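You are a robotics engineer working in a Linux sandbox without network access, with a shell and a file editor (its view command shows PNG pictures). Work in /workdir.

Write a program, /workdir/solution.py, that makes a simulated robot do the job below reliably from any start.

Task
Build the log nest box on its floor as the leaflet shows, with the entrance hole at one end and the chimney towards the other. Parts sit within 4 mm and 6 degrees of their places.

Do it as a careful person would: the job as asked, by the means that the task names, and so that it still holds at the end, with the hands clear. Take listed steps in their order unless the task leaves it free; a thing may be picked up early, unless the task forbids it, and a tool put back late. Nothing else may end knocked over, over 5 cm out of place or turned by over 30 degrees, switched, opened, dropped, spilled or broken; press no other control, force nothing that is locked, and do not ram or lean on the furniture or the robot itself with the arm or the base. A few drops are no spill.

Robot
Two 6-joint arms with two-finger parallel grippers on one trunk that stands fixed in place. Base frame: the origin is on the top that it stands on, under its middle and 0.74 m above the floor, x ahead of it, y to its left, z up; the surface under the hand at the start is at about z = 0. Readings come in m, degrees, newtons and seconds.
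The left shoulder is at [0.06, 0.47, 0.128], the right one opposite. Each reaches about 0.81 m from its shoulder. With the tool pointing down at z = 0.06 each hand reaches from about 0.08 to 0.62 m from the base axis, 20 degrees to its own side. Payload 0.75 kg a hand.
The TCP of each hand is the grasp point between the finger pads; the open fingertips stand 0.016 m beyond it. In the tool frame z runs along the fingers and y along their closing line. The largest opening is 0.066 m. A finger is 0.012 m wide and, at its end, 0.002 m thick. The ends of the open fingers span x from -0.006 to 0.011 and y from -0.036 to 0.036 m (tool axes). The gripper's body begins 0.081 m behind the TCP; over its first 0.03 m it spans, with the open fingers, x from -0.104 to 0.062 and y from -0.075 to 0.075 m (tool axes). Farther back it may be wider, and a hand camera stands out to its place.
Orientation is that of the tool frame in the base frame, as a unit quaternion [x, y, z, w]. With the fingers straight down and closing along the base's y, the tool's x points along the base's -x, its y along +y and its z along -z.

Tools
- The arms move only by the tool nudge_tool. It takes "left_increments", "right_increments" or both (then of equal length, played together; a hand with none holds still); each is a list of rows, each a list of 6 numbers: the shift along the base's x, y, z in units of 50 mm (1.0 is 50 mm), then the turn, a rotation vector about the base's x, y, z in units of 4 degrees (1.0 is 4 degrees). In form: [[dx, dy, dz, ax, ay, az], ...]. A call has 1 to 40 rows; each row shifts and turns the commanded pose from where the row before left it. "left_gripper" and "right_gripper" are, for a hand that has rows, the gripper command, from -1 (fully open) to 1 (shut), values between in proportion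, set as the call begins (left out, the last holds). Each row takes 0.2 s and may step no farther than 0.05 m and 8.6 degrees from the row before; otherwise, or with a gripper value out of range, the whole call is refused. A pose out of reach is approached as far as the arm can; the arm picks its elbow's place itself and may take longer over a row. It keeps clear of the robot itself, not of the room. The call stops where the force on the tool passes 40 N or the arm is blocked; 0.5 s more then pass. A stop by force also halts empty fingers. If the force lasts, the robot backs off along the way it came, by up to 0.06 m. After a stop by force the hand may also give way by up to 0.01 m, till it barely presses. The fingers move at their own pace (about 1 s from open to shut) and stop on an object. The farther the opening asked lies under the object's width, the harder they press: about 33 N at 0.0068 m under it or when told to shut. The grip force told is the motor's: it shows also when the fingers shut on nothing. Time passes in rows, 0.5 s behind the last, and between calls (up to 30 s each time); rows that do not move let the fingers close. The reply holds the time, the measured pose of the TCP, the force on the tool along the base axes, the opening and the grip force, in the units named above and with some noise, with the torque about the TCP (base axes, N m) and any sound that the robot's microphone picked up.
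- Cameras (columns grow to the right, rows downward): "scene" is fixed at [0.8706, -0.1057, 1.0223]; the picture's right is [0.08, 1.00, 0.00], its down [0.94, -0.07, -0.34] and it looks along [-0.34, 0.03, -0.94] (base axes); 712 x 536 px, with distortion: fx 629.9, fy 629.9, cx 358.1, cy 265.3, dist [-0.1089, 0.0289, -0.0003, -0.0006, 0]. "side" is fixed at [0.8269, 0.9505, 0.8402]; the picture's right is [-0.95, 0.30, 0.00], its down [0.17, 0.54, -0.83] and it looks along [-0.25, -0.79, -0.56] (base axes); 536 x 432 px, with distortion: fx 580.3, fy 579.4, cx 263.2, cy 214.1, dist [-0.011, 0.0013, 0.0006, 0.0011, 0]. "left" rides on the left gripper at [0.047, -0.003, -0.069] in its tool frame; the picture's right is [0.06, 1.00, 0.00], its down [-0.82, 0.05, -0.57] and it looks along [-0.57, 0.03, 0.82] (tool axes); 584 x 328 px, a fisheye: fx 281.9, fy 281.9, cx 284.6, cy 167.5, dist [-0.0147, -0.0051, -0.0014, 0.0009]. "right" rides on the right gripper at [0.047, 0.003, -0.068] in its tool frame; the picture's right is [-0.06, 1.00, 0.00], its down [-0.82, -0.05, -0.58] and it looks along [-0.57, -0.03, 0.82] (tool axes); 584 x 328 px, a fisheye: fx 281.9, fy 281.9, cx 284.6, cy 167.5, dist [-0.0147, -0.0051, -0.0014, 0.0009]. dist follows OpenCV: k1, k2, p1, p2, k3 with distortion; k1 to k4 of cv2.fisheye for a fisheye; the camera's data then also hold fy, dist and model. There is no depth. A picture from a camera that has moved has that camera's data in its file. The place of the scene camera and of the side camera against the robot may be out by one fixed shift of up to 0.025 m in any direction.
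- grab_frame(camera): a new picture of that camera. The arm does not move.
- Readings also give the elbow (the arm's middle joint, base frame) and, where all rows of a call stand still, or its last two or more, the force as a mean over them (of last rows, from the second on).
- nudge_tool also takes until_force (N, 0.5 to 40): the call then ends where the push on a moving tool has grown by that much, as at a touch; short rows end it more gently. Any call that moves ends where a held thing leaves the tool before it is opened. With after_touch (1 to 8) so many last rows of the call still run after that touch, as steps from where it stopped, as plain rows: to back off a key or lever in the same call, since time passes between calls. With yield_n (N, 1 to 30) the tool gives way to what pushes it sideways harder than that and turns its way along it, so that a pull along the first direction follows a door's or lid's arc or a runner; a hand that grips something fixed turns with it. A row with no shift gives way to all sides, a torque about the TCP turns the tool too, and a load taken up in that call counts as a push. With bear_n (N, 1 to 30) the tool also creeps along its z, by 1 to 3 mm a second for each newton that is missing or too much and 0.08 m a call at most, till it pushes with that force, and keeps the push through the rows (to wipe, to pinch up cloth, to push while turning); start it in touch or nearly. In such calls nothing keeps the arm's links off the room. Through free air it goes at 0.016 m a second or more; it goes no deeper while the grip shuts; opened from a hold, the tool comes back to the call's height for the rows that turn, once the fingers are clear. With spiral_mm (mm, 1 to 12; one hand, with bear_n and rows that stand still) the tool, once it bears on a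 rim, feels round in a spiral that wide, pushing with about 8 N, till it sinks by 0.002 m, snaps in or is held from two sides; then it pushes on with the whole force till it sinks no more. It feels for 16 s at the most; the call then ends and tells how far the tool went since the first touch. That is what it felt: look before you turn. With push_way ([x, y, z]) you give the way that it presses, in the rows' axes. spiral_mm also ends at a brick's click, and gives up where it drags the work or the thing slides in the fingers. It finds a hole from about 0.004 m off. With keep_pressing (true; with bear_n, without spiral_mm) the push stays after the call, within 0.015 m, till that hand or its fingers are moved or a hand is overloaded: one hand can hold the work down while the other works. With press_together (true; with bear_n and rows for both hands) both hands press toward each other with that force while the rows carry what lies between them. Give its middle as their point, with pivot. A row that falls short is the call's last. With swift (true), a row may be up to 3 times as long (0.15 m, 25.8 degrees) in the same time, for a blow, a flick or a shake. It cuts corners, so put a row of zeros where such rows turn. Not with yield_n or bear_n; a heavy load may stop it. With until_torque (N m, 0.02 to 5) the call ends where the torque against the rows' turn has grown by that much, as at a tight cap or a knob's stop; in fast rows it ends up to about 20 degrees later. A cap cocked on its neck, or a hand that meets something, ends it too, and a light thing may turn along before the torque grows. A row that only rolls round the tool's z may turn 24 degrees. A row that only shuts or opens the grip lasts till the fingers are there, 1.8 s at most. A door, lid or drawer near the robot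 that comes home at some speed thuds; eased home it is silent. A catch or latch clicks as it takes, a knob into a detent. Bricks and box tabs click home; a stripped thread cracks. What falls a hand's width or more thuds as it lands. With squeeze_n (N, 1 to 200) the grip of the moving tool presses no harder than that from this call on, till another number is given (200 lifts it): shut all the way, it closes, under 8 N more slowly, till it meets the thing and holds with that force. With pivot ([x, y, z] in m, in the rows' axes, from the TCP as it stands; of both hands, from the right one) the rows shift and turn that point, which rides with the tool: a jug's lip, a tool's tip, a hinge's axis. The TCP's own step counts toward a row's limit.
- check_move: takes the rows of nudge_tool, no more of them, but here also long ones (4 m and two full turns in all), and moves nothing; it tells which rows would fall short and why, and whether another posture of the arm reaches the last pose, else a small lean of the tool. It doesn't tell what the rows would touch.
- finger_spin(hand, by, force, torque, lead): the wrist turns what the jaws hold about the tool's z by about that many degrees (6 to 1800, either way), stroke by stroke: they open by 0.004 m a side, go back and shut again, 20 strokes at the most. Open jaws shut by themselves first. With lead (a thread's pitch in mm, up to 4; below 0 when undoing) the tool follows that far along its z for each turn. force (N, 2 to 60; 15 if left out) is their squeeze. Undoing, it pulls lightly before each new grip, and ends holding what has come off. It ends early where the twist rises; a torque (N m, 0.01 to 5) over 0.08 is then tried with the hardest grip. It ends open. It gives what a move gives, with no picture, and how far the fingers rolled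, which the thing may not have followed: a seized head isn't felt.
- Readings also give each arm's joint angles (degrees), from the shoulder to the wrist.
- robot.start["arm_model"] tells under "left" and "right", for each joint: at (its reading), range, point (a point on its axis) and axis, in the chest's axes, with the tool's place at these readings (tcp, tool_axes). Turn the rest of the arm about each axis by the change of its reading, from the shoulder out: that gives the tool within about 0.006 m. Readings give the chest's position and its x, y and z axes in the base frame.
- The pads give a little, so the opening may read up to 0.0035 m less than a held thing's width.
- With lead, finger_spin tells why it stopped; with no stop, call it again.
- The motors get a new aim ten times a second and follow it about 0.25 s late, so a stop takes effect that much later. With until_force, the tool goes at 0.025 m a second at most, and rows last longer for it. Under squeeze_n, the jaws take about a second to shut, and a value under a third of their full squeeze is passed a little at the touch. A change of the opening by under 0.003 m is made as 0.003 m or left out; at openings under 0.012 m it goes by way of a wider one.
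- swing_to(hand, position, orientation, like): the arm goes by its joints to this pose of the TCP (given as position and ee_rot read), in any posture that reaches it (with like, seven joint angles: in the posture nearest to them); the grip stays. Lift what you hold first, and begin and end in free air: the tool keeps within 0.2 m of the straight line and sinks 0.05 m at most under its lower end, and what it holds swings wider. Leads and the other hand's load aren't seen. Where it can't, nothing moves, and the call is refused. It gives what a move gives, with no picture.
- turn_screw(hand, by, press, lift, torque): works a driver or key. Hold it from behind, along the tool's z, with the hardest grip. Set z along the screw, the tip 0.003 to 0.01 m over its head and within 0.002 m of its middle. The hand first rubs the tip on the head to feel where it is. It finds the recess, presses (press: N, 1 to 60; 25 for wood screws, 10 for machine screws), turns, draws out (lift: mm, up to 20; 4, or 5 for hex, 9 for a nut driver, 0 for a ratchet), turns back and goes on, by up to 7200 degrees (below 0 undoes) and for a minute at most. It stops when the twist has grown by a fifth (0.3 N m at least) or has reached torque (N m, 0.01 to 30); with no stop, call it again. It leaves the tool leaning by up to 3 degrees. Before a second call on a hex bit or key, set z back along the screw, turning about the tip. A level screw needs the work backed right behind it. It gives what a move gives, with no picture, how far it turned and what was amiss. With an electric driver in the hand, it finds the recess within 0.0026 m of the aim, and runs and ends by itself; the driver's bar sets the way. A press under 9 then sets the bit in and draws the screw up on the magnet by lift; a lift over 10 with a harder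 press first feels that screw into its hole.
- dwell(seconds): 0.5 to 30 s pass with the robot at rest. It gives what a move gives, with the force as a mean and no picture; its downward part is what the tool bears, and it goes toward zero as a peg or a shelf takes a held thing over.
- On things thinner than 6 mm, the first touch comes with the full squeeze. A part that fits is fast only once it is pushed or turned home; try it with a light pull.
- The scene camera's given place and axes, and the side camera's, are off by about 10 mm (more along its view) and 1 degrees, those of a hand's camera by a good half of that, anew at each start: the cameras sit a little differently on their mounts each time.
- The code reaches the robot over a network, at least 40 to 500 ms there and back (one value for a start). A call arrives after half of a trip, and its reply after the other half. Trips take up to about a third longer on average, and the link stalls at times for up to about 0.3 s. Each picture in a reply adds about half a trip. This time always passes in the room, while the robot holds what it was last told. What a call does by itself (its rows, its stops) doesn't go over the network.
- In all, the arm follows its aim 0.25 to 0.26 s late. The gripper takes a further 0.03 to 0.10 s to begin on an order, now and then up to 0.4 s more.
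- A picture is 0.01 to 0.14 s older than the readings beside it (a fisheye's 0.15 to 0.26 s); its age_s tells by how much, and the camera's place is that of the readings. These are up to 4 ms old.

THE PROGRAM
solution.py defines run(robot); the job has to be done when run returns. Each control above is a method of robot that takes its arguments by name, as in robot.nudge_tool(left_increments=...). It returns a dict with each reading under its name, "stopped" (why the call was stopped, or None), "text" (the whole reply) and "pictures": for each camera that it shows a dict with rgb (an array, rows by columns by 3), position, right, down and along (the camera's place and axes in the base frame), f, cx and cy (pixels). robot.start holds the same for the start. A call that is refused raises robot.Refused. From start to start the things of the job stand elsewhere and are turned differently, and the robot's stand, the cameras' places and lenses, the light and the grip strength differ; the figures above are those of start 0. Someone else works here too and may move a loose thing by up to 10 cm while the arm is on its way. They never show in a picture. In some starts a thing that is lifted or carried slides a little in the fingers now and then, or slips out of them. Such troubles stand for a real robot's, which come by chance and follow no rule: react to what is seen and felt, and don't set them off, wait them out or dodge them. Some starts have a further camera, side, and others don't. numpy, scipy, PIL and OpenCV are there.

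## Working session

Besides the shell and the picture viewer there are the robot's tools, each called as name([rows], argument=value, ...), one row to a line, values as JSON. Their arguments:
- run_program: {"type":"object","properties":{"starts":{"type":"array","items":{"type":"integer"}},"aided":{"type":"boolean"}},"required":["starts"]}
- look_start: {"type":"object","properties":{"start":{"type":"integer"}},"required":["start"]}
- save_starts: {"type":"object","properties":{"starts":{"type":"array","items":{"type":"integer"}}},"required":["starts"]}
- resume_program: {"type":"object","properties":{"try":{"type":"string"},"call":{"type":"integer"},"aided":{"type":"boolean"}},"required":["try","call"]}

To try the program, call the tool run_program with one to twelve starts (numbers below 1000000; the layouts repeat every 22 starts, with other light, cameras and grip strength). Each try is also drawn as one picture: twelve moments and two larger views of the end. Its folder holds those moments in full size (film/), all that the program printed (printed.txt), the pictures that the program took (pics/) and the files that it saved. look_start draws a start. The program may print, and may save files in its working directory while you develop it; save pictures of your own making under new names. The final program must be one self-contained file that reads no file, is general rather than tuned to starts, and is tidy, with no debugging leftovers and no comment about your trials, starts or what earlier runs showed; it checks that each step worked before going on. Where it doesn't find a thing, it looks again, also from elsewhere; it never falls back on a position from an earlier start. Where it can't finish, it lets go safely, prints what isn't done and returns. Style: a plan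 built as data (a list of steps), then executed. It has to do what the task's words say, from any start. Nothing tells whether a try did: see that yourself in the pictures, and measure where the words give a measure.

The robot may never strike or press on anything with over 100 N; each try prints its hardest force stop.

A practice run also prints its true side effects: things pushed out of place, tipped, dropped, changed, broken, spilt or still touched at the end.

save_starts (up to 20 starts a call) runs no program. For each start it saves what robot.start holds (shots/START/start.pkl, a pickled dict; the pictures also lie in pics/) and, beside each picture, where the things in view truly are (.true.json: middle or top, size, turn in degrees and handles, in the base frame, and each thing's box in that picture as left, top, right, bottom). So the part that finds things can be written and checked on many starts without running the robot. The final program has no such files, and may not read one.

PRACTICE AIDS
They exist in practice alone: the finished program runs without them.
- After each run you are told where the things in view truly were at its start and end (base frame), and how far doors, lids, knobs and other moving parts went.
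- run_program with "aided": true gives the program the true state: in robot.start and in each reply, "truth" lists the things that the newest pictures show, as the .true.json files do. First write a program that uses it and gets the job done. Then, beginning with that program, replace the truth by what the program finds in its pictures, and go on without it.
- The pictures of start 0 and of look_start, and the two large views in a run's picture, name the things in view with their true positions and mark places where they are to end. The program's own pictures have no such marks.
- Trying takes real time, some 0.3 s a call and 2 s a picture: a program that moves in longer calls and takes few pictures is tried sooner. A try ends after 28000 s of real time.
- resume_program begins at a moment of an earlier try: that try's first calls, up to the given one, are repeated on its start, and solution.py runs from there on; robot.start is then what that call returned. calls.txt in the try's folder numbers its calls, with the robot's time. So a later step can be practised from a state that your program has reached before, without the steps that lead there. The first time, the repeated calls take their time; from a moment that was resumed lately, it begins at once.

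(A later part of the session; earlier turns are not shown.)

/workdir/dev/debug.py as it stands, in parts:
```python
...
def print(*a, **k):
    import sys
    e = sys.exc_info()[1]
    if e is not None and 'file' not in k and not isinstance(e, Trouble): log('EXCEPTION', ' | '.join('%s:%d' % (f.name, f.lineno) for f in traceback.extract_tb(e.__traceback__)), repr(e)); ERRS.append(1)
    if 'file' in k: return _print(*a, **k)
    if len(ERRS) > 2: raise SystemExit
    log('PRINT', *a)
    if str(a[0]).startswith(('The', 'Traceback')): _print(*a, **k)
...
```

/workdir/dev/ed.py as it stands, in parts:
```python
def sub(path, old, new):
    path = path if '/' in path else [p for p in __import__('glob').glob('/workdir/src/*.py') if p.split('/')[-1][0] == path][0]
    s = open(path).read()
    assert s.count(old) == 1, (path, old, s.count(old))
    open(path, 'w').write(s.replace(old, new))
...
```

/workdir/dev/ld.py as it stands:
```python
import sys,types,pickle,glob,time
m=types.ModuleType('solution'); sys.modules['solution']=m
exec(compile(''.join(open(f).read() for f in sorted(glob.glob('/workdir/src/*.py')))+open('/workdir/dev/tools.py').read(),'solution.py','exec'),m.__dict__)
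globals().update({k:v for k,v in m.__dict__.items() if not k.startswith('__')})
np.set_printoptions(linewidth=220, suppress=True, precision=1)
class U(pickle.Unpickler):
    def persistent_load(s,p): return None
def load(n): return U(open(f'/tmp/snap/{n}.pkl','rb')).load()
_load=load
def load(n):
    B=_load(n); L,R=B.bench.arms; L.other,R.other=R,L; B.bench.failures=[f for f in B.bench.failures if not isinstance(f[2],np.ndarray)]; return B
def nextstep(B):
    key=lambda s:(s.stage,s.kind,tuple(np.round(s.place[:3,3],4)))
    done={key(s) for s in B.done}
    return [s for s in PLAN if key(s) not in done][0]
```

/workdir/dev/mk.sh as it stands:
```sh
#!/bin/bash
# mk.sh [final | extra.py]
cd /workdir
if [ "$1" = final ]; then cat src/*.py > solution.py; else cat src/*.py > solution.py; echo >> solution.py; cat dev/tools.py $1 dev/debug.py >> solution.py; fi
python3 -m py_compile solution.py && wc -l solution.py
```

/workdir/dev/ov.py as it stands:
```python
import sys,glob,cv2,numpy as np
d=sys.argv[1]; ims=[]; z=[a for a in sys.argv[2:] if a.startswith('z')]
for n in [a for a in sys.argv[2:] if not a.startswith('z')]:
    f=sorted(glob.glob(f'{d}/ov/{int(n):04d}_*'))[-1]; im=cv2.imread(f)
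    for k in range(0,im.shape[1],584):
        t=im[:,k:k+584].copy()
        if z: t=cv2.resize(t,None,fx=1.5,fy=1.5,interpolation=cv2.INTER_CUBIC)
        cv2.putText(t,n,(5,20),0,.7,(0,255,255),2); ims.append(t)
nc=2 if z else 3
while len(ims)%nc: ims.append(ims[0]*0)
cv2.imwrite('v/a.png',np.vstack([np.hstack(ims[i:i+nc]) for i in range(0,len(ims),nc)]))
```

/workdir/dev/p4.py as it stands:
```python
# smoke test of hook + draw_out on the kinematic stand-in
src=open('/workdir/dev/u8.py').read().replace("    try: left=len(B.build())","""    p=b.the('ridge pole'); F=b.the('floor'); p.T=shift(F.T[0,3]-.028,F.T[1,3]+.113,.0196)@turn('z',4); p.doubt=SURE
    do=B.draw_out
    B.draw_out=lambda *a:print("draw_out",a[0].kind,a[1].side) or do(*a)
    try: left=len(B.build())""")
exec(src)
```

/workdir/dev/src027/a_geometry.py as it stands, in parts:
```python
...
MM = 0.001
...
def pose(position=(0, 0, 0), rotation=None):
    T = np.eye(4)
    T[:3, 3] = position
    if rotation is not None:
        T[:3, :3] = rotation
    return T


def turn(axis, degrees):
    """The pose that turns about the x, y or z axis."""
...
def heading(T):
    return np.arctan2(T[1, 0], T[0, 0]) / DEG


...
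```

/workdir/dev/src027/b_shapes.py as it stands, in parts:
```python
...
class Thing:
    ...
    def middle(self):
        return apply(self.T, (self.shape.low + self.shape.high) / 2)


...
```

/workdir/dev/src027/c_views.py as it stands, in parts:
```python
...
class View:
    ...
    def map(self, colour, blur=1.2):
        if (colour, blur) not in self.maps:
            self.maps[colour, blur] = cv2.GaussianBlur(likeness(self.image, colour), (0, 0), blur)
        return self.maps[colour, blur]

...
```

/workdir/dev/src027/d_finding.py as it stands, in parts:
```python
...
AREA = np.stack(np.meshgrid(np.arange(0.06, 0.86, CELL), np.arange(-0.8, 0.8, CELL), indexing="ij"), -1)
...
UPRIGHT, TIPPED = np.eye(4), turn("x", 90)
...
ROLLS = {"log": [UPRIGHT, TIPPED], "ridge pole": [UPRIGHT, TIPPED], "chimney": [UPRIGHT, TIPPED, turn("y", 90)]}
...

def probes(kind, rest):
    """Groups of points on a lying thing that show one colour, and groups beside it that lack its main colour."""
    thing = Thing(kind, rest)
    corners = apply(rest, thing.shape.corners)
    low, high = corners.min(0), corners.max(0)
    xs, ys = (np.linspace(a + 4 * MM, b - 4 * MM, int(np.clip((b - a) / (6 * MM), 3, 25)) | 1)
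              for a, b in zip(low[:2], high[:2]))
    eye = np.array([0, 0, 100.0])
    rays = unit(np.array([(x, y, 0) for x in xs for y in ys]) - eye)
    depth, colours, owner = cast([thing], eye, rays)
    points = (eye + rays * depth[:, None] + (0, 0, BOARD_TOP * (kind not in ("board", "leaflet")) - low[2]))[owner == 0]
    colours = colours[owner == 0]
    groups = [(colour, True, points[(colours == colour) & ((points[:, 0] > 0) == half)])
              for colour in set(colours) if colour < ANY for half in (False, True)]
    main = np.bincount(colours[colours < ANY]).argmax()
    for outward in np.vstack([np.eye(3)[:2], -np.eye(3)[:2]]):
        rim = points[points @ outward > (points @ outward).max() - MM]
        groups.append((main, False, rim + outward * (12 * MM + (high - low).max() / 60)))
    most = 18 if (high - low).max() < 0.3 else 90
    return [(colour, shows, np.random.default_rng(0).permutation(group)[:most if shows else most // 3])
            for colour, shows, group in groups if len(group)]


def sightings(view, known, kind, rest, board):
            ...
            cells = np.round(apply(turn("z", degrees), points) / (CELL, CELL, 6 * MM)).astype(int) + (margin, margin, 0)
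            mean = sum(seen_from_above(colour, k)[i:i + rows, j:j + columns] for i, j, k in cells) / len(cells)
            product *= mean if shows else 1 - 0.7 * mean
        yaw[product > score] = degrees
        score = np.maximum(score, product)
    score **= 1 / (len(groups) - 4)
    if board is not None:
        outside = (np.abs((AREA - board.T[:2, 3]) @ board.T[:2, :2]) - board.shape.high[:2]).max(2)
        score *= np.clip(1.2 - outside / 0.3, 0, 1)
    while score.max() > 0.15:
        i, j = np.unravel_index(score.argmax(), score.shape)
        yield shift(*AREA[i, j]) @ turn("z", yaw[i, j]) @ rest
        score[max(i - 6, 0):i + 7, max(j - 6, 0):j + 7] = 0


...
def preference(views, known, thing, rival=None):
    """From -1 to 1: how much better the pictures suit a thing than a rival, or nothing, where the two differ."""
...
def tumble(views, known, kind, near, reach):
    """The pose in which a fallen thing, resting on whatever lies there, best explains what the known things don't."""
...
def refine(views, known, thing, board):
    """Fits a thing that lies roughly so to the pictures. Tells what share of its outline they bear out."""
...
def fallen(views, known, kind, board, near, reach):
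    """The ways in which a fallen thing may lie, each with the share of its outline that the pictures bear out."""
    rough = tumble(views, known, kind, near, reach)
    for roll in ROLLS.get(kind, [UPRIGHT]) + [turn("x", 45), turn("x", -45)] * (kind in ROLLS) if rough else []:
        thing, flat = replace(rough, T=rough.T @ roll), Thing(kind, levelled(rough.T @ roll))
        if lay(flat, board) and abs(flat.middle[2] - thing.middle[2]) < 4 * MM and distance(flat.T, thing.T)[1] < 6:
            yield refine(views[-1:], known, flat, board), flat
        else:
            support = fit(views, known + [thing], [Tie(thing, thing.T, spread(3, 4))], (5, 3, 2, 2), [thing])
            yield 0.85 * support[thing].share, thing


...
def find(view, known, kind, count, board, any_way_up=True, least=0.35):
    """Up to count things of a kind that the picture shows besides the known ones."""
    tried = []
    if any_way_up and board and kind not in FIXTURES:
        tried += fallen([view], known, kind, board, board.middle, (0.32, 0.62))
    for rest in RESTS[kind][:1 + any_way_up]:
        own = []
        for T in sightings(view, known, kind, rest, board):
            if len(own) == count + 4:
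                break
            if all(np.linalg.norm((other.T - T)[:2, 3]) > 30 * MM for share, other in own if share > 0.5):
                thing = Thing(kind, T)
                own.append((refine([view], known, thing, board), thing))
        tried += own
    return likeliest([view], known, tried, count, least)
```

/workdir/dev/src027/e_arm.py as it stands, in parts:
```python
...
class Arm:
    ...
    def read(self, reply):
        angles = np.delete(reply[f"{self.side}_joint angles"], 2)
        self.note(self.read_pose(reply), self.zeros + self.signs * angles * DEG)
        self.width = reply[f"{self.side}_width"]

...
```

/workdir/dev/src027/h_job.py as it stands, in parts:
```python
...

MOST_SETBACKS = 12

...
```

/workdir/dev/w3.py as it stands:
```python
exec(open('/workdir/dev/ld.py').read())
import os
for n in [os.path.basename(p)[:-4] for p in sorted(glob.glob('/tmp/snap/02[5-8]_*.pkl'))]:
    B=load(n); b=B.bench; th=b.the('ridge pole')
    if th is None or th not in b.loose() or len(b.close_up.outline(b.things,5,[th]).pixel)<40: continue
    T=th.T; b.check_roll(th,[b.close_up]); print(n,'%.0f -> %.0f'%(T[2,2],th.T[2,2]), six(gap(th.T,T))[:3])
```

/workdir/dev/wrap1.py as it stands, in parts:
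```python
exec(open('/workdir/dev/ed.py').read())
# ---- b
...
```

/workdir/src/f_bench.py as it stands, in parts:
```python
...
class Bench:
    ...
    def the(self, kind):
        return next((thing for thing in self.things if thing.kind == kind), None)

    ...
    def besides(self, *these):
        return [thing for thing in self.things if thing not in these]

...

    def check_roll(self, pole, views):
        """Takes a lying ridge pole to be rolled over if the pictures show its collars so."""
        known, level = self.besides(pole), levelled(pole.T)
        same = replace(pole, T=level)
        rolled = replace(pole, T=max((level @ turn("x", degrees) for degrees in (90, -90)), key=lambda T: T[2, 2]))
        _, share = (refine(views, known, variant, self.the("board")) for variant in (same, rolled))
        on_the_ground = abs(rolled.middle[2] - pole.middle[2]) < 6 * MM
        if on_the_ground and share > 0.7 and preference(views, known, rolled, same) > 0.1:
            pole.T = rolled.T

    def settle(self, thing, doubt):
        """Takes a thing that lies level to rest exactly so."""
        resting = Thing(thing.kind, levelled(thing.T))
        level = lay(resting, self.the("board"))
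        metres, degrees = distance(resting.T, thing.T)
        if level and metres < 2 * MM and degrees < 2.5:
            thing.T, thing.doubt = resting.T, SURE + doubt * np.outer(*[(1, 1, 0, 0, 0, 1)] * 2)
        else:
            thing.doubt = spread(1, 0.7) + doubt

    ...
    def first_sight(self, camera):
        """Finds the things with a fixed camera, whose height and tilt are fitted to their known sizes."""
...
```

View /workdir/v/a.png

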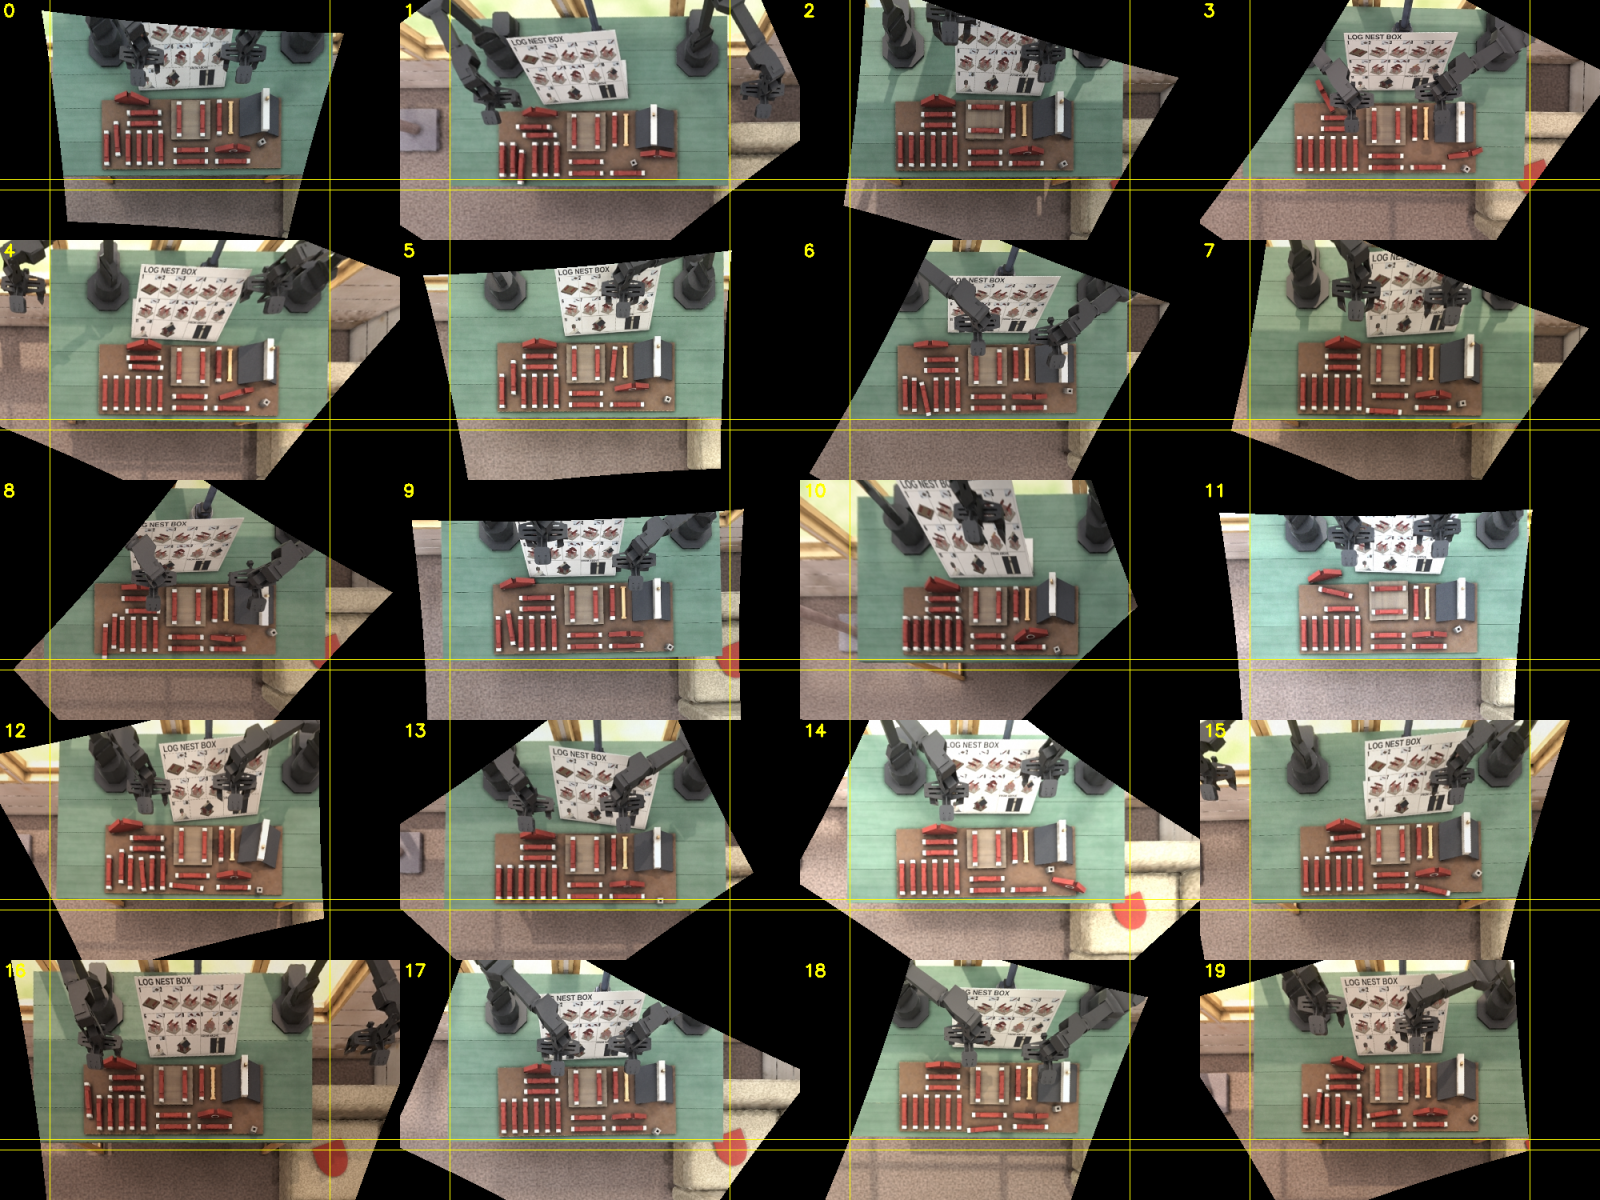

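```bash
cd /workdir && export OMP_NUM_THREADS=1 && python3 - <<'E'
exec(open('/workdir/dev/ed.py').read())
s=open('/workdir/src/f_bench.py').read()
a=s.index('    def check_roll(self'); b=s.index('    def settle(self')
s=s[:a]+'''    def check_roll(self, pole, views):
        """Takes a lying ridge pole to lie flat, unless both outline and colours show its collars standing on edge."""
        known, spot = self.besides(pole), pose(pole.middle) @ turn("z", heading(pole.T))
        flat, tipped = variants = [replace(pole, T=spot @ roll) for roll in ROLLS[pole.kind]]
        shares = [refine(views, known, variant, self.the("board")) for variant in variants]
        seen = tipped if shares[1] > shares[0] + 0.08 and preference(views, known, tipped, flat) > 0.1 else flat
        rolled, as_low = abs(seen.T[:3, 2] @ pole.T[:3, 2]) < 0.5, abs(seen.middle[2] - pole.middle[2]) < 6 * MM
        if rolled and as_low and shares[variants.index(seen)] > 0.65:
            pole.T = seen.T

'''+s[b:]
open('/workdir/src/f_bench.py','w').write(s)
sub('d','''def probes(kind, rest):
''','''def over_table(points, board):
    """Whether points are over the table, whose far edge runs just beyond the board."""
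    away = points[..., :2] - board.middle[:2]
    return (away[..., 0] < 0.22) & (np.abs(away[..., 1]) < 0.7)


def probes(kind, rest):
''')
sub('d','''        score *= np.clip(1.2 - outside / 0.3, 0, 1)
''','''        score *= np.clip(1.2 - outside / 0.3, 0, 1) * over_table(AREA, board)
''')
sub('d','''    rough = tumble(views, known, kind, near, reach)
    for roll in ROLLS.get(kind, [UPRIGHT]) + [turn("x", 45), turn("x", -45)] * (kind in ROLLS) if rough else []:
''','''    rough = tumble(views, known, kind, near, reach)
    if rough is None or not over_table(rough.middle, board):
        return
    for roll in ROLLS.get(kind, [UPRIGHT]) + [turn("x", 45), turn("x", -45)] * (kind in ROLLS):
''')
sub('d','board.middle, (0.32, 0.62))','board.middle - (0.05, 0, 0), (0.27, 0.62))')
sub('h','MOST_SETBACKS = 12','MOST_SETBACKS = 16')
E
grep -n "def heading" -A4 src/a_geometry.py; python3 dev/w3.py; (timeout 500 python3 dev/snap.py runs/029_start154 493 > /tmp/s1.txt 2>&1 &); timeout 500 python3 dev/snap.py runs/029_start160 526 530 562 565 567; cat /tmp/s1.txt
```

```text
68:def heading(T):
69-    return np.arctan2(T[1, 0], T[0, 0]) / DEG
70-
71-
72-def cross_matrix(v):
026_start156_150 1 -> 1 [0. 0. 0.]
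026_start156_164 1 -> 1 [0. 0. 0.]
026_start163_169 1 -> 1 [0. 0. 0.]
028_start154_547 0 -> 1 [-2.3 -0.6 -3.6]
028_start154_556 1 -> 1 [0. 0. 0.]
028_start154_566 1 -> 1 [0. 0. 0.]
028_start154_568 -0 -> 1 [-3.8 -0.2 -3.6]
028_start154_570 -0 -> 1 [-4.1 -0.2 -3.4]
028_start163_624 1 -> 1 [0. 0. 0.]
028_start163_628 1 -> 1 [0. 0. 0.]
028_start163_650 1 -> 1 [0. 0. 0.]
028_start163_658 1 -> 1 [0. 0. 0.]
028_start163_660 1 -> 1 [0. 0. 0.]
028_start163_662 1 -> 1 [0. 0. 0.]
tipped by call 523
roll flipped to tipped call 526
saved 526
saved 530
roll flipped to tipped call 562
saved 562
saved 565
saved 567
saved 493
```

```bash
cd /workdir && export OMP_NUM_THREADS=1 && cat > dev/w5.py <<'E'
exec(open('/workdir/dev/ld.py').read())
for n in '526 530 562 565 567'.split():
    b=load('029_start160_'+n).bench; th=b.the('ridge pole'); T=th.T; b.check_roll(th,[b.close_up]); print(n,'%.0f -> %.0f'%(T[2,2],th.T[2,2]))
b=load('029_start154_493').bench; th=b.the('ridge pole'); print('was',th.middle)
for least in .45,.35: print([x.middle*1e3 for x in find(b.overview,b.besides(th),'ridge pole',1,b.the('board'),least=least)])
E
python3 dev/w5.py; cat > dev/w6.py <<'E'
exec(open('/workdir/dev/ld.py').read())
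import json
class R:
    def __init__(s,st): s.start=st
    def grab_frame(s,camera): return {'pictures':{camera:s.start['pictures'][camera]}}
for s in map(int,sys.argv[1:]):
    st=pickle.load(open(f'/workdir/shots/{s}/start.pkl','rb')); b=Bench(R(st))
    for a in b.arms: a.read(st)
    b.first_sight('scene'); bd=b.the('board')
    print(s,'missing',{k:v for k,v in b.missing.items() if v},'max dx %.3f'%max(t.middle[0]-bd.middle[0] for t in b.things),flush=True)
E
(timeout 400 python3 dev/w6.py 0 1 2 3 4 5 6 7 8 9 10 > /tmp/a.txt 2>&1 &) ; timeout 420 python3 dev/w6.py 11 12 13 14 15 16 17 18 19 20 21; sleep 5; cat /tmp/a.txt
```

```text
526 -0 -> -0
530 -0 -> -0
562 0 -> 1
565 0 -> 1
567 0 -> 1
was [0.8 0.4 0. ]
[array([420.9,  -0.5,  20. ])]
[array([420.9,  -0.5,  20. ])]
11 missing {} max dx 0.140
12 missing {} max dx 0.158
13 missing {} max dx 0.160
14 missing {} max dx 0.139
15 missing {} max dx 0.156
16 missing {} max dx 0.158
17 missing {} max dx 0.152
18 missing {} max dx 0.153
19 missing {} max dx 0.139
20 missing {} max dx 0.160
21 missing {} max dx 0.161
0 missing {} max dx 0.139
1 missing {} max dx 0.141
2 missing {} max dx 0.146
3 missing {} max dx 0.145
4 missing {} max dx 0.143
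5 missing {} max dx 0.139
6 missing {} max dx 0.140
7 missing {} max dx 0.161
8 missing {} max dx 0.141
9 missing {} max dx 0.141
10 missing {'entrance gable': 1} max dx 0.162
```

```bash
cd /workdir && export OMP_NUM_THREADS=1 && sed "s#exec(open('/workdir/dev/ld.py').read())#exec(open('/workdir/dev/ld.py').read().replace('/workdir/src/','/workdir/dev/src027/'))#" dev/w6.py > /tmp/w6old.py && python3 /tmp/w6old.py 10; python3 dev/w6.py 32; python3 /tmp/w6old.py 32; bash dev/mk.sh dev/wrap_tip.py && (FROM=9 timeout 300 python3 dev/p4.py 9 2>&1 | tail -1)
```

```text
10 missing {'entrance gable': 1} max dx 0.162
32 missing {} max dx 0.153
32 missing {} max dx 0.153
2574 solution.py
9 left 0 {'pick': 3, 'hand': 2, 'near14': 1} cpu 27 sim 177
```

run_program(starts=[154,160,158,165], aided=true)

```text
start 154: the program ran to its end; ended at 1341 s after 739 calls; force stops 0; side effects: none; picture: runs/030_start154/film.png
truly, at the start (base frame, m): nest box floor middle [0.44, -0.07, 0.027], turned 90.0 degrees; notched log middle [0.572, -0.215, 0.024], turned -180.0 degrees; notched log middle [0.572, -0.268, 0.024], turned -180.0 degrees; notched log middle [0.572, -0.321, 0.024], turned -180.0 degrees; notched log middle [0.572, -0.374, 0.024], turned -180.0 degrees; notched log middle [0.527, -0.429, 0.024], turned -177.0 degrees; notched log middle [0.572, -0.48, 0.024], turned -180.0 degrees; notched log middle [0.455, -0.295, 0.024], turned 90.0 degrees; notched log middle [0.403, -0.295, 0.024], turned 90.0 degrees; notched log middle [0.64, -0.07, 0.024], turned 90.0 degrees; notched log middle [0.585, -0.07, 0.024], turned 90.0 degrees; notched log middle [0.64, 0.13, 0.024], turned 90.0 degrees; notched log middle [0.43, 0.067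, 0.024], turned -180.0 degrees; entrance gable middle [0.585, 0.13, 0.05], turned 90.0 degrees; plain gable middle [0.343, -0.354, 0.05], turned 84.0 degrees; ridge pole middle [0.43, 0.122, 0.02], turned 90.0 degrees
truly, at the end (base frame, m): nest box floor middle [0.44, -0.07, 0.027], turned 90.0 degrees; notched log middle [0.441, -0.126, 0.054], turned -180.0 degrees; notched log middle [0.441, -0.126, 0.078], turned -180.0 degrees; notched log middle [0.441, -0.014, 0.078], turned 0.0 degrees; notched log middle [0.497, -0.071, 0.09], turned -90.0 degrees; notched log middle [0.385, -0.071, 0.09], turned -90.0 degrees; notched log middle [0.441, -0.126, 0.101], turned 180.0 degrees; notched log middle [0.497, -0.07, 0.066], turned -90.0 degrees; notched log middle [0.385, -0.07, 0.066], turned -90.0 degrees; notched log middle [0.441, -0.014, 0.054], turned -180.0 degrees; notched log middle [0.385, -0.07, 0.042], turned 90.0 degrees; notched log middle [0.441, -0.014, 0.101], turned 180.0 degrees; notched log middle [0.497, -0.07, 0.042], turned 90.0 degrees; entrance gable middle [0.497, -0.071, 0.14], turned 89.0 degrees; plain gable middle [0.385, -0.07, 0.14], turned 90.0 degrees; ridge pole middle [0.442, -0.07, 0.169], turned -91.0 degrees
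hook ridge pole left [ 35.4 120.4] 6 call 535
hook ridge pole left [ 36.7 104.5] 178 call 544
hook ridge pole left [ 36.2 105.5] 178 call 561
The nest box is built. No part is seen more than 1.7 mm beside its place.

start 160: the program ran to its end; ended at 1407 s after 1046 calls; force stops 0; side effects: none; picture: runs/030_start160/film.png
truly, at the start (base frame, m): nest box floor middle [0.435, -0.077, 0.027], turned 91.0 degrees; notched log middle [0.57, -0.22, 0.024], turned -179.0 degrees; notched log middle [0.571, -0.273, 0.024], turned -179.0 degrees; notched log middle [0.571, -0.326, 0.024], turned -179.0 degrees; notched log middle [0.593, -0.379, 0.024], turned -167.0 degrees; notched log middle [0.573, -0.432, 0.024], turned -179.0 degrees; notched log middle [0.565, -0.476, 0.024], turned -179.0 degrees; notched log middle [0.454, -0.302, 0.024], turned 91.0 degrees; notched log middle [0.402, -0.303, 0.024], turned 91.0 degrees; notched log middle [0.635, -0.074, 0.024], turned 91.0 degrees; notched log middle [0.58, -0.075, 0.024], turned 91.0 degrees; notched log middle [0.632, 0.126, 0.024], turned 91.0 degrees; notched log middle [0.423, 0.059, 0.024], turned -179.0 degrees; entrance gable middle [0.577, 0.125, 0.05], turned 91.0 degrees; plain gable middle [0.331, -0.352, 0.05], turned -88.0 degrees; ridge pole middle [0.422, 0.114, 0.02], turned 91.0 degrees
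truly, at the end (base frame, m): nest box floor middle [0.436, -0.077, 0.027], turned 91.0 degrees; notched log middle [0.437, -0.133, 0.054], turned -179.0 degrees; notched log middle [0.437, -0.134, 0.078], turned -179.0 degrees; notched log middle [0.436, -0.022, 0.078], turned -179.0 degrees; notched log middle [0.381, -0.079, 0.09], turned -89.0 degrees; notched log middle [0.438, -0.135, 0.101], turned -179.0 degrees; notched log middle [0.436, -0.023, 0.101], turned -179.0 degrees; notched log middle [0.492, -0.076, 0.066], turned -89.0 degrees; notched log middle [0.38, -0.078, 0.066], turned 91.0 degrees; notched log middle [0.435, -0.021, 0.054], turned 1.0 degrees; notched log middle [0.38, -0.078, 0.042], turned 91.0 degrees; notched log middle [0.493, -0.078, 0.09], turned 91.0 degrees; notched log middle [0.492, -0.076, 0.042], turned 91.0 degrees; entrance gable middle [0.494, -0.078, 0.14], turned 91.0 degrees; plain gable middle [0.382, -0.08, 0.14], turned -89.0 degrees; ridge pole middle [0.437, -0.079, 0.169], turned 101.0 degrees
tipped by call 542
The nest box is built. No part is seen more than 3.3 mm beside its place.

start 158: the program ran to its end; ended at 1078 s after 679 calls; force stops 0; side effects: none; picture: runs/030_start158/film.png
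truly, at the start (base frame, m): nest box floor middle [0.44, -0.07, 0.027], turned 90.0 degrees; notched log middle [0.572, -0.215, 0.024], turned -180.0 degrees; notched log middle [0.572, -0.268, 0.024], turned -180.0 degrees; notched log middle [0.572, -0.321, 0.024], turned -180.0 degrees; notched log middle [0.572, -0.374, 0.024], turned -180.0 degrees; notched log middle [0.572, -0.427, 0.024], turned -180.0 degrees; notched log middle [0.572, -0.48, 0.024], turned -180.0 degrees; notched log middle [0.446, -0.284, 0.024], turned -92.0 degrees; notched log middle [0.403, -0.295, 0.024], turned 90.0 degrees; notched log middle [0.64, -0.07, 0.024], turned 90.0 degrees; notched log middle [0.585, -0.07, 0.024], turned 90.0 degrees; notched log middle [0.64, 0.13, 0.024], turned 90.0 degrees; notched log middle [0.43, 0.067, 0.024], turned -180.0 degrees; entrance gable middle [0.57, 0.152, 0.05], turned -76.0 degrees; plain gable middle [0.35, -0.295, 0.05], turned 90.0 degrees; ridge pole middle [0.43, 0.122, 0.02], turned 90.0 degrees
truly, at the end (base frame, m): nest box floor middle [0.44, -0.07, 0.027], turned 90.0 degrees; notched log middle [0.441, -0.125, 0.054], turned 180.0 degrees; notched log middle [0.441, -0.125, 0.078], turned 180.0 degrees; notched log middle [0.441, -0.013, 0.078], turned 0.0 degrees; notched log middle [0.385, -0.069, 0.09], turned -90.0 degrees; notched log middle [0.44, -0.125, 0.101], turned 180.0 degrees; notched log middle [0.441, -0.013, 0.101], turned 0.0 degrees; notched log middle [0.497, -0.069, 0.066], turned 90.0 degrees; notched log middle [0.385, -0.069, 0.066], turned -90.0 degrees; notched log middle [0.441, -0.013, 0.054], turned 180.0 degrees; notched log middle [0.385, -0.069, 0.042], turned 90.0 degrees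; notched log middle [0.497, -0.069, 0.09], turned 90.0 degrees; notched log middle [0.497, -0.07, 0.042], turned 90.0 degrees; entrance gable middle [0.497, -0.069, 0.14], turned -90.0 degrees; plain gable middle [0.385, -0.069, 0.14], turned 90.0 degrees; ridge pole middle [0.442, -0.07, 0.169], turned 90.0 degrees
The nest box is built. No part is seen more than 1.8 mm beside its place.

start 165: the program ran to its end; ended at 1526 s after 1184 calls; force stops 0; side effects: none; picture: runs/030_start165/film.png
truly, at the start (base frame, m): nest box floor middle [0.417, -0.065, 0.027], turned 1.0 degrees; notched log middle [0.572, -0.215, 0.024], turned -180.0 degrees; notched log middle [0.572, -0.268, 0.024], turned -180.0 degrees; notched log middle [0.572, -0.321, 0.024], turned -180.0 degrees; notched log middle [0.572, -0.374, 0.024], turned -180.0 degrees; notched log middle [0.572, -0.427, 0.024], turned -180.0 degrees; notched log middle [0.572, -0.48, 0.024], turned -180.0 degrees; notched log middle [0.455, -0.295, 0.024], turned 90.0 degrees; notched log middle [0.375, -0.323, 0.024], turned -104.0 degrees; notched log middle [0.64, -0.07, 0.024], turned 90.0 degrees; notched log middle [0.585, -0.07, 0.024], turned 90.0 degrees; notched log middle [0.64, 0.13, 0.024], turned 90.0 degrees; notched log middle [0.43, 0.067, 0.024], turned -180.0 degrees; entrance gable middle [0.585, 0.13, 0.05], turned 90.0 degrees; plain gable middle [0.292, -0.377, 0.038], turned 102.0 degrees; ridge pole middle [0.43, 0.122, 0.02], turned 90.0 degrees
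truly, at the end (base frame, m): nest box floor middle [0.417, -0.064, 0.027], turned 1.0 degrees; notched log middle [0.361, -0.064, 0.054], turned -89.0 degrees; notched log middle [0.416, -0.007, 0.066], turned -179.0 degrees; notched log middle [0.473, -0.063, 0.078], turned -89.0 degrees; notched log middle [0.417, -0.119, 0.09], turned -179.0 degrees; notched log middle [0.416, -0.007, 0.09], turned -179.0 degrees; notched log middle [0.361, -0.064, 0.101], turned -89.0 degrees; notched log middle [0.418, -0.119, 0.066], turned 1.0 degrees; notched log middle [0.361, -0.064, 0.078], turned -89.0 degrees; notched log middle [0.473, -0.062, 0.054], turned 91.0 degrees; notched log middle [0.417, -0.007, 0.042], turned 1.0 degrees; notched log middle [0.473, -0.062, 0.101], turned 91.0 degrees; notched log middle [0.419, -0.119, 0.042], turned -179.0 degrees; entrance gable middle [0.418, -0.119, 0.14], turned -179.0 degrees; plain gable middle [0.416, -0.007, 0.14], turned -179.0 degrees; ridge pole middle [0.416, -0.063, 0.169], turned 19.0 degrees
tipped by call 548
roll flipped to flat call 552
roll flipped to tipped call 554
roll flipped to flat call 560
```

```bash
cd /workdir && for s in 160 165; do echo == $s; awk '/STEP 9/{p=1} p' runs/030_start$s/log.txt | grep "ROLL\|STEP\|TROUBLE\|examine\|truth ridge\|> take\|put_down\|lose\|NEW\|RELOC\|MOVED ridge\|POOR ridge" | cut -c1-170 | head -60; done; python3 dev/ov.py runs/030_start165 551 552 554 557 560 562
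```

```text
== 160
[503 659s] === STEP 9 ridge pole [  0.    0.  157.5]
[503 659s] > take left ridge pole  
[517 689s] > take right ridge pole  
[534 712s] > put_down right
[542 727s] look  r 173/207 d[ 0.5 -0.2 -0.5  0.  -0.   0. ] floor 11/12 MOVED ridge pole [-1.7  0.4  2.5  0.   2.3  0.4] 0.1s
[543 727s] === STEP 9 ridge pole [  0.    0.  157.5]
[543 727s] > take right ridge pole  
[545 729s] ROLL flat 0.39 0.84 rival -0.14 
[548 732s] ROLL flat 0.43 0.79 rival -0.04 
[590 779s]    truth ridge pole [-10.    0.2 159. ] 90 est err [ 10.1   0.3   0.3   0.4  -2.1 -89.6]
[591 779s] === STEP 10 roof [  0.    0.  105.3]
[591 779s] > take left roof  
[602 804s] > take right roof  
[726 974s] TROUBLE the roof does not go down into its place
[731 980s] === STEP 10 roof [  0.    0.  105.3]
[849 1120s] TROUBLE the roof does not go down into its place
[853 1127s] > put_down right
[864 1149s] === STEP 9 ridge pole [  0.    0.  157.5]
[864 1149s] > take right ridge pole  
[867 1155s] look  +S r 304/382 d[ 0.4 -0.9 -0.   0.2  0.1  0.1] floor 0/0 MOVED ridge pole [ 2.8  3.1  0.  -0.7  0.1 -0.6] 0.8s
[870 1158s] TROUBLE the ridge pole is not where it was
[873 1166s] === STEP 9 ridge pole [  0.    0.  157.5]
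[873 1166s] > take right ridge pole  
[876 1174s] TROUBLE the ridge pole is not where it was
[878 1183s] === STEP 9 ridge pole [  0.    0.  157.5]
[878 1183s] > take right ridge pole  
[906 1216s] look  +S r 378/434 d[ 0.1  0.1  0.  -0.   0.  -0. ] load 94/156 g[0. 0. 0. 0. 0. 0.] l 335/422 d[-0.   0.1 -0.1 -0.   0.  -0. ] floor 16/21 POOR ridge pole 94
[906 1216s] TROUBLE the ridge pole is no longer held as it was
[911 1225s] === STEP 9 ridge pole [  0.    0.  157.5]
[959 1272s]    truth ridge pole [ -1.   0. 157.] 90 est err [ 0.6  0.3  0.2 -0.5  0.6 49.3]
[960 1272s] === STEP 10 roof [  0.    0.  105.3]
[960 1272s] > take right roof  
[989 1316s] === STEP 11 chimney [ 40.2   0.  216.6]
[989 1316s] > take left chimney  
[992 1323s] glance scene RELOCATED chimney [618.1 319.5  28.6]
[992 1323s] TROUBLE the chimney is not where it was
[997 1340s] examine chimney True [ 0.  -1.  -0.7 -3.2  0.3 -1.1] at [619.7 314.2  30.4] zz [-0. -0. 10.]
[997 1340s] === STEP 11 chimney [ 40.2   0.  216.6]
[997 1340s] > take left chimney  
[1046 1407s]    truth ridge pole [ -1.   2. 157.] 90 est err [ 1.2  0.1  0.5  0.   0.  -8.9]
== 165
[503 695s] === STEP 9 ridge pole [  0.    0.  157.5]
[503 695s] > take left ridge pole  
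[508 712s] look  l 175/187 d[ 1.4 -0.4 -0.3  0.   0.1 -0.1] floor 2/2 MOVED ridge pole [-2.8 -0.2  1.6  0.   0.4  0.1] 0.1s
[518 727s] > take right ridge pole  
[539 761s] > put_down right
[549 779s] > lose ridge pole
[550 779s] glance scene NEW ridge pole [ 495.9 -436.9   20. ]
[552 785s] ROLL flat 0.73 0.92 rival 0.05 
[552 785s] look  r 169/187 d[ 0.2  1.   0.7  0.2 -0.1 -0.1] floor 0/0 MOVED ridge pole [ 2.2  3.6 -0.   0.   0.   0.2] 0.3s
[552 785s] ROLL tipped 0.92 0.71 rival -0.05 FLIP
[552 785s] examine ridge pole True [ 0. -0.  0.  0. -0. -0.] at [ 498.1 -433.3   20. ] zz [ 0.  0. 10.]
[552 785s] === STEP 9 ridge pole [  0.    0.  157.5]
[552 785s] > take right ridge pole  
[554 791s] ROLL flat 0.50 0.95 rival 0.42 FLIP
[554 791s] look  r 133/171 d[ 0.2  0.  -2.7  0.1 -0.2 -0.1] floor 0/0 MOVED ridge pole [ 0.2 -2.   3.9 90.  -0.1 -0.2] 0.3s
[554 791s] TROUBLE the ridge pole is not where it was
[556 794s] === STEP 9 ridge pole [  0.    0.  157.5]
[556 794s] > take right ridge pole  
[558 801s] ROLL tipped 0.96 0.88 rival -0.44 
[560 803s] ROLL tipped 0.96 0.86 rival -0.45 FLIP
[560 803s] look  r 141/144 d[ 0.5 -0.2 -0.9 -0.  -0.  -0. ] floor 0/0 MOVED ridge pole [  4.7  -0.4  -3.4 -90.    0.2   0.1] 0.3s
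[560 803s] TROUBLE the ridge pole is not where it was
[563 809s] === STEP 9 ridge pole [  0.    0.  157.5]
[563 809s] > take right ridge pole  
[565 813s] ROLL flat 0.90 0.97 rival 0.46 
[567 815s] ROLL flat 0.92 0.96 rival 0.40 
[613 874s] look  +S r 328/356 d[ 0.  0. -0. -0. -0. -0.] l 384/465 d[0. 0. 0. 0. 0. 0.] floor 25/32 MOVED ridge pole [-0.7  5.1  0.7 -0.8 -2.2  0.1] 1.8s
[614 874s]    truth ridge pole [  8.   -0.1 159. ] 90 est err [ -2.    0.3   1.1  -6.8  -2.7 -89.2]
[616 874s] === STEP 9 ridge pole [  0.    0.  157.5]
[616 874s] > take right ridge pole  
[662 929s] look  +S r 356/396 d[ 0.3  0.  -0.7 -0.   0.1 -0. ] l 411/491 d[-0.1  0.1 -0.   0.  -0.  -0. ] floor 28/32 MOVED ridge pole [-0.7 -1.8  2.7 -1.1  0.4 -0.1] 1.9
[663 929s]    truth ridge pole [ -1.   1. 157.] 90 est err [  0.2  -0.2   4.   -3.5   0.6 -19.2]
[665 929s] === STEP 9 ridge pole [  0.    0.  157.5]
[665 929s] > take right ridge pole  
[711 980s]    truth ridge pole [  0.   1. 157.] 90 est err [  0.4  -1.    4.3  -2.    0.7 -30.3]
[713 980s] === STEP 9 ridge pole [  0.    0.  157.5]
[713 980s] > take right ridge pole  
[764 1036s]    truth ridge pole [  1.   1. 157.] 90 est err [  0.2  -1.3   4.8  -1.6   0.1 -55.9]
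[766 1036s] === STEP 9 ridge pole [  0.    0.  157.5]
[766 1036s] > take right ridge pole  
[811 1088s]    truth ridge pole [  1.   2. 157.] 90 est err [  0.2  -1.9   5.   -3.5  -0.1 -26.1]
[813 1088s] === STEP 9 ridge pole [  0.    0.  157.5]
[813 1088s] > take right ridge pole  
[850 1128s]    truth ridge pole [  0.   1. 157.] 90 est err [  0.2  -1.2   5.   -2.8   0.4 -25. ]
[852 1128s] === STEP 9 ridge pole [  0.    0.  157.5]
[852 1128s] > take right ridge pole  
[887 1172s]    truth ridge pole [  1.   1. 157.] 90 est err [  0.2  -1.4   4.8  -1.2   0.7 -25.7]
[889 1172s] === STEP 9 ridge pole [  0.    0.  157.5]
[889 1172s] > take right ridge pole  
[930 1223s]    truth ridge pole [  0.   1. 157.] 90 est err [  0.7  -1.1   4.8  -2.1   0.5 -19.2]
[932 1223s] === STEP 9 ridge pole [  0.    0.  157.5]
[932 1223s] > take right ridge pole  
[982 1283s]    truth ridge pole [  1.   2. 157.] 90 est err [ -0.5  -1.8   4.5  -2.9   0.5 -16.3]
[984 1283s] === STEP 9 ridge pole [  0.    0.  157.5]
[984 1283s] > take right ridge pole  
[1045 1356s]    truth ridge pole [  1.   2. 157.] 90 est err [  0.7  -1.2   4.6  -2.2   0.7 -13.2]
[1047 1356s] === STEP 9 ridge pole [  0.    0.  157.5]
[1047 1356s] > take right ridge pole  
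[1093 1411s]    truth ridge pole [  1.   1. 157.] 90 est err [  0.4  -1.    4.6  -3.    0.7 -12. ]
[1095 1411s] === STEP 9 ridge pole [  0.    0.  157.5]Traceback (most recent call last):
  File "/workdir/dev/ov.py", line 4, in <module>
    f=sorted(glob.glob(f'{d}/ov/{int(n):04d}_*'))[-1]; im=cv2.imread(f)
      ~~~~~~~~~~~~~~~~~~~~~~~~~~~~~~~~~~~~~~~~~~~^^^^
IndexError: list index out of range
```

```bash
cd /workdir; ls dev | head -100; wc -l src/*.py; grep -n "def check_roll" -A60 src/f_bench.py
```

```text
ba.py
base0.py
base1.py
cams0.pkl
cams5.pkl
cmp.py
debug.py
dims.py
ed.py
ends.py
f.sh
fake.py
fing.pkl
fing2.pkl
fs.py
kin0.py
ld.py
lib.py
lin.py
lin2.py
lin3.py
links.py
mk.sh
mont.py
neither.py
ov.py
p1.py
p2.py
p3.py
p4.py
peg.py
peg2.py
pine.py
raw.py
replay.py
rp.py
sh2.py
shape.pkl
show.py
snap.py
sol_019.py
sol_021.py
solution_debug_023.py
solution_final_024.py
solution_final_027.py
src022
src024
src027
startcams.pkl
stats.py
t1.py
t10.py
t11.py
t12.py
t13.py
t14.py
t2.py
t3.py
t4.py
t5.py
t6.py
t7.py
t8.py
t9.py
tints.py
tools.py
tr.sh
u1.py
u2.py
u3.py
u4.py
u5.py
u6.py
u7.py
u8.py
u9.py
up.py
v1.py
v2.py
v3.py
v4.py
v5.py
v6.py
v7.py
v8.py
v9.py
vis0.py
w1.py
w2.py
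w3.py
w4.py
w5.py
w6.py
weak.py
wrap1.py
wrap_drag.py
wrap_hook.py
wrap_tip.py
x1.py
x2.py
    94 src/a_geometry.py
   201 src/b_shapes.py
   285 src/c_views.py
   279 src/d_finding.py
   304 src/e_arm.py
   425 src/f_bench.py
   288 src/g_routes.py
   482 src/h_job.py
  2358 total
183:    def check_roll(self, pole, views):
184-        """Takes a lying ridge pole to lie flat, unless both outline and colours show its collars standing on edge."""
185-        known, spot = self.besides(pole), pose(pole.middle) @ turn("z", heading(pole.T))
186-        flat, tipped = variants = [replace(pole, T=spot @ roll) for roll in ROLLS[pole.kind]]
187-        shares = [refine(views, known, variant, self.the("board")) for variant in variants]
188-        seen = tipped if shares[1] > shares[0] + 0.08 and preference(views, known, tipped, flat) > 0.1 else flat
189-        rolled, as_low = abs(seen.T[:3, 2] @ pole.T[:3, 2]) < 0.5, abs(seen.middle[2] - pole.middle[2]) < 6 * MM
190-        if rolled and as_low and shares[variants.index(seen)] > 0.65:
191-            pole.T = seen.T
192-
193-    def settle(self, thing, doubt):
194-        """Takes a thing that lies level to rest exactly so."""
195-        resting = Thing(thing.kind, levelled(thing.T))
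196-        level = lay(resting, self.the("board"))
197-        metres, degrees = distance(resting.T, thing.T)
198-        if level and metres < 2 * MM and degrees < 2.5:
199-            thing.T, thing.doubt = resting.T, SURE + doubt * np.outer(*[(1, 1, 0, 0, 0, 1)] * 2)
200-        else:
201-            thing.doubt = spread(1, 0.7) + doubt
202-
203-    # -- finding what is missing
204-
205-    def unbuild(self, thing):
206-        below = self.built.pop(thing, None)
207-        self.built = {other: below if base is thing else base for other, base in self.built.items()}
208-
209-    def lose(self, thing):
210-        self.things.remove(thing)
211-        self.unbuild(thing)
212-        self.missing[thing.kind] += 1
213-        self.hunted = False
214-
215-    def place_anew(self, thing, found):
216-        thing.T, thing.doubt = found.T, found.doubt
217-        if thing.kind == "roof":
218-            self.evidence["roof"] = 0
219-
220-    def seek(self, view, kinds=STOCK, any_way_up=True):
221-        for kind in filter(self.missing.get, kinds):
222-            for found in find(view, self.things, kind, self.missing[kind], self.the("board"), any_way_up):
223-                self.things.append(found)
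224-                self.place_anew(found, found)
225-                self.missing[kind] -= 1
226-
227-    def glance(self, camera="scene"):
228-        """Checks with a fixed camera that the things still lie where they did, and looks for those that don't."""
229-        view = self.overview = self.fixed_view(camera)
230-        before = {thing: thing.T for thing in self.things}
231-        ties = [Tie(view, view.T, spread(3, 0.2))] + [Tie(thing, thing.T, spread(1.5, 1)) for thing in self.things]
232-        support = fit([view], self.things, ties, (3, 2))
233-        self.fixed[camera] = view.T
234-        for thing, T in before.items():
235-            thing.T = T
236-        floor, shoved = self.the("floor"), spread((45, 45, 0.01), (0.01, 0.01, 12))
237-        if support[floor].poor and self.recapture([view], Tie(floor, floor.T, shoved), 30000):
238-            floor.doubt = spread((10, 10, 0.3), (0.15, 0.15, 5))
239-        suspects = [thing for thing in self.loose() if support[thing].doubtful]
240-        while suspects:
241-            known, thing = self.besides(*suspects), suspects.pop()
242-            thing.doubt = thing.doubt + ROUGHLY
243-            for found in find(view, known, thing.kind, 1, self.the("board"), least=0.45):
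```

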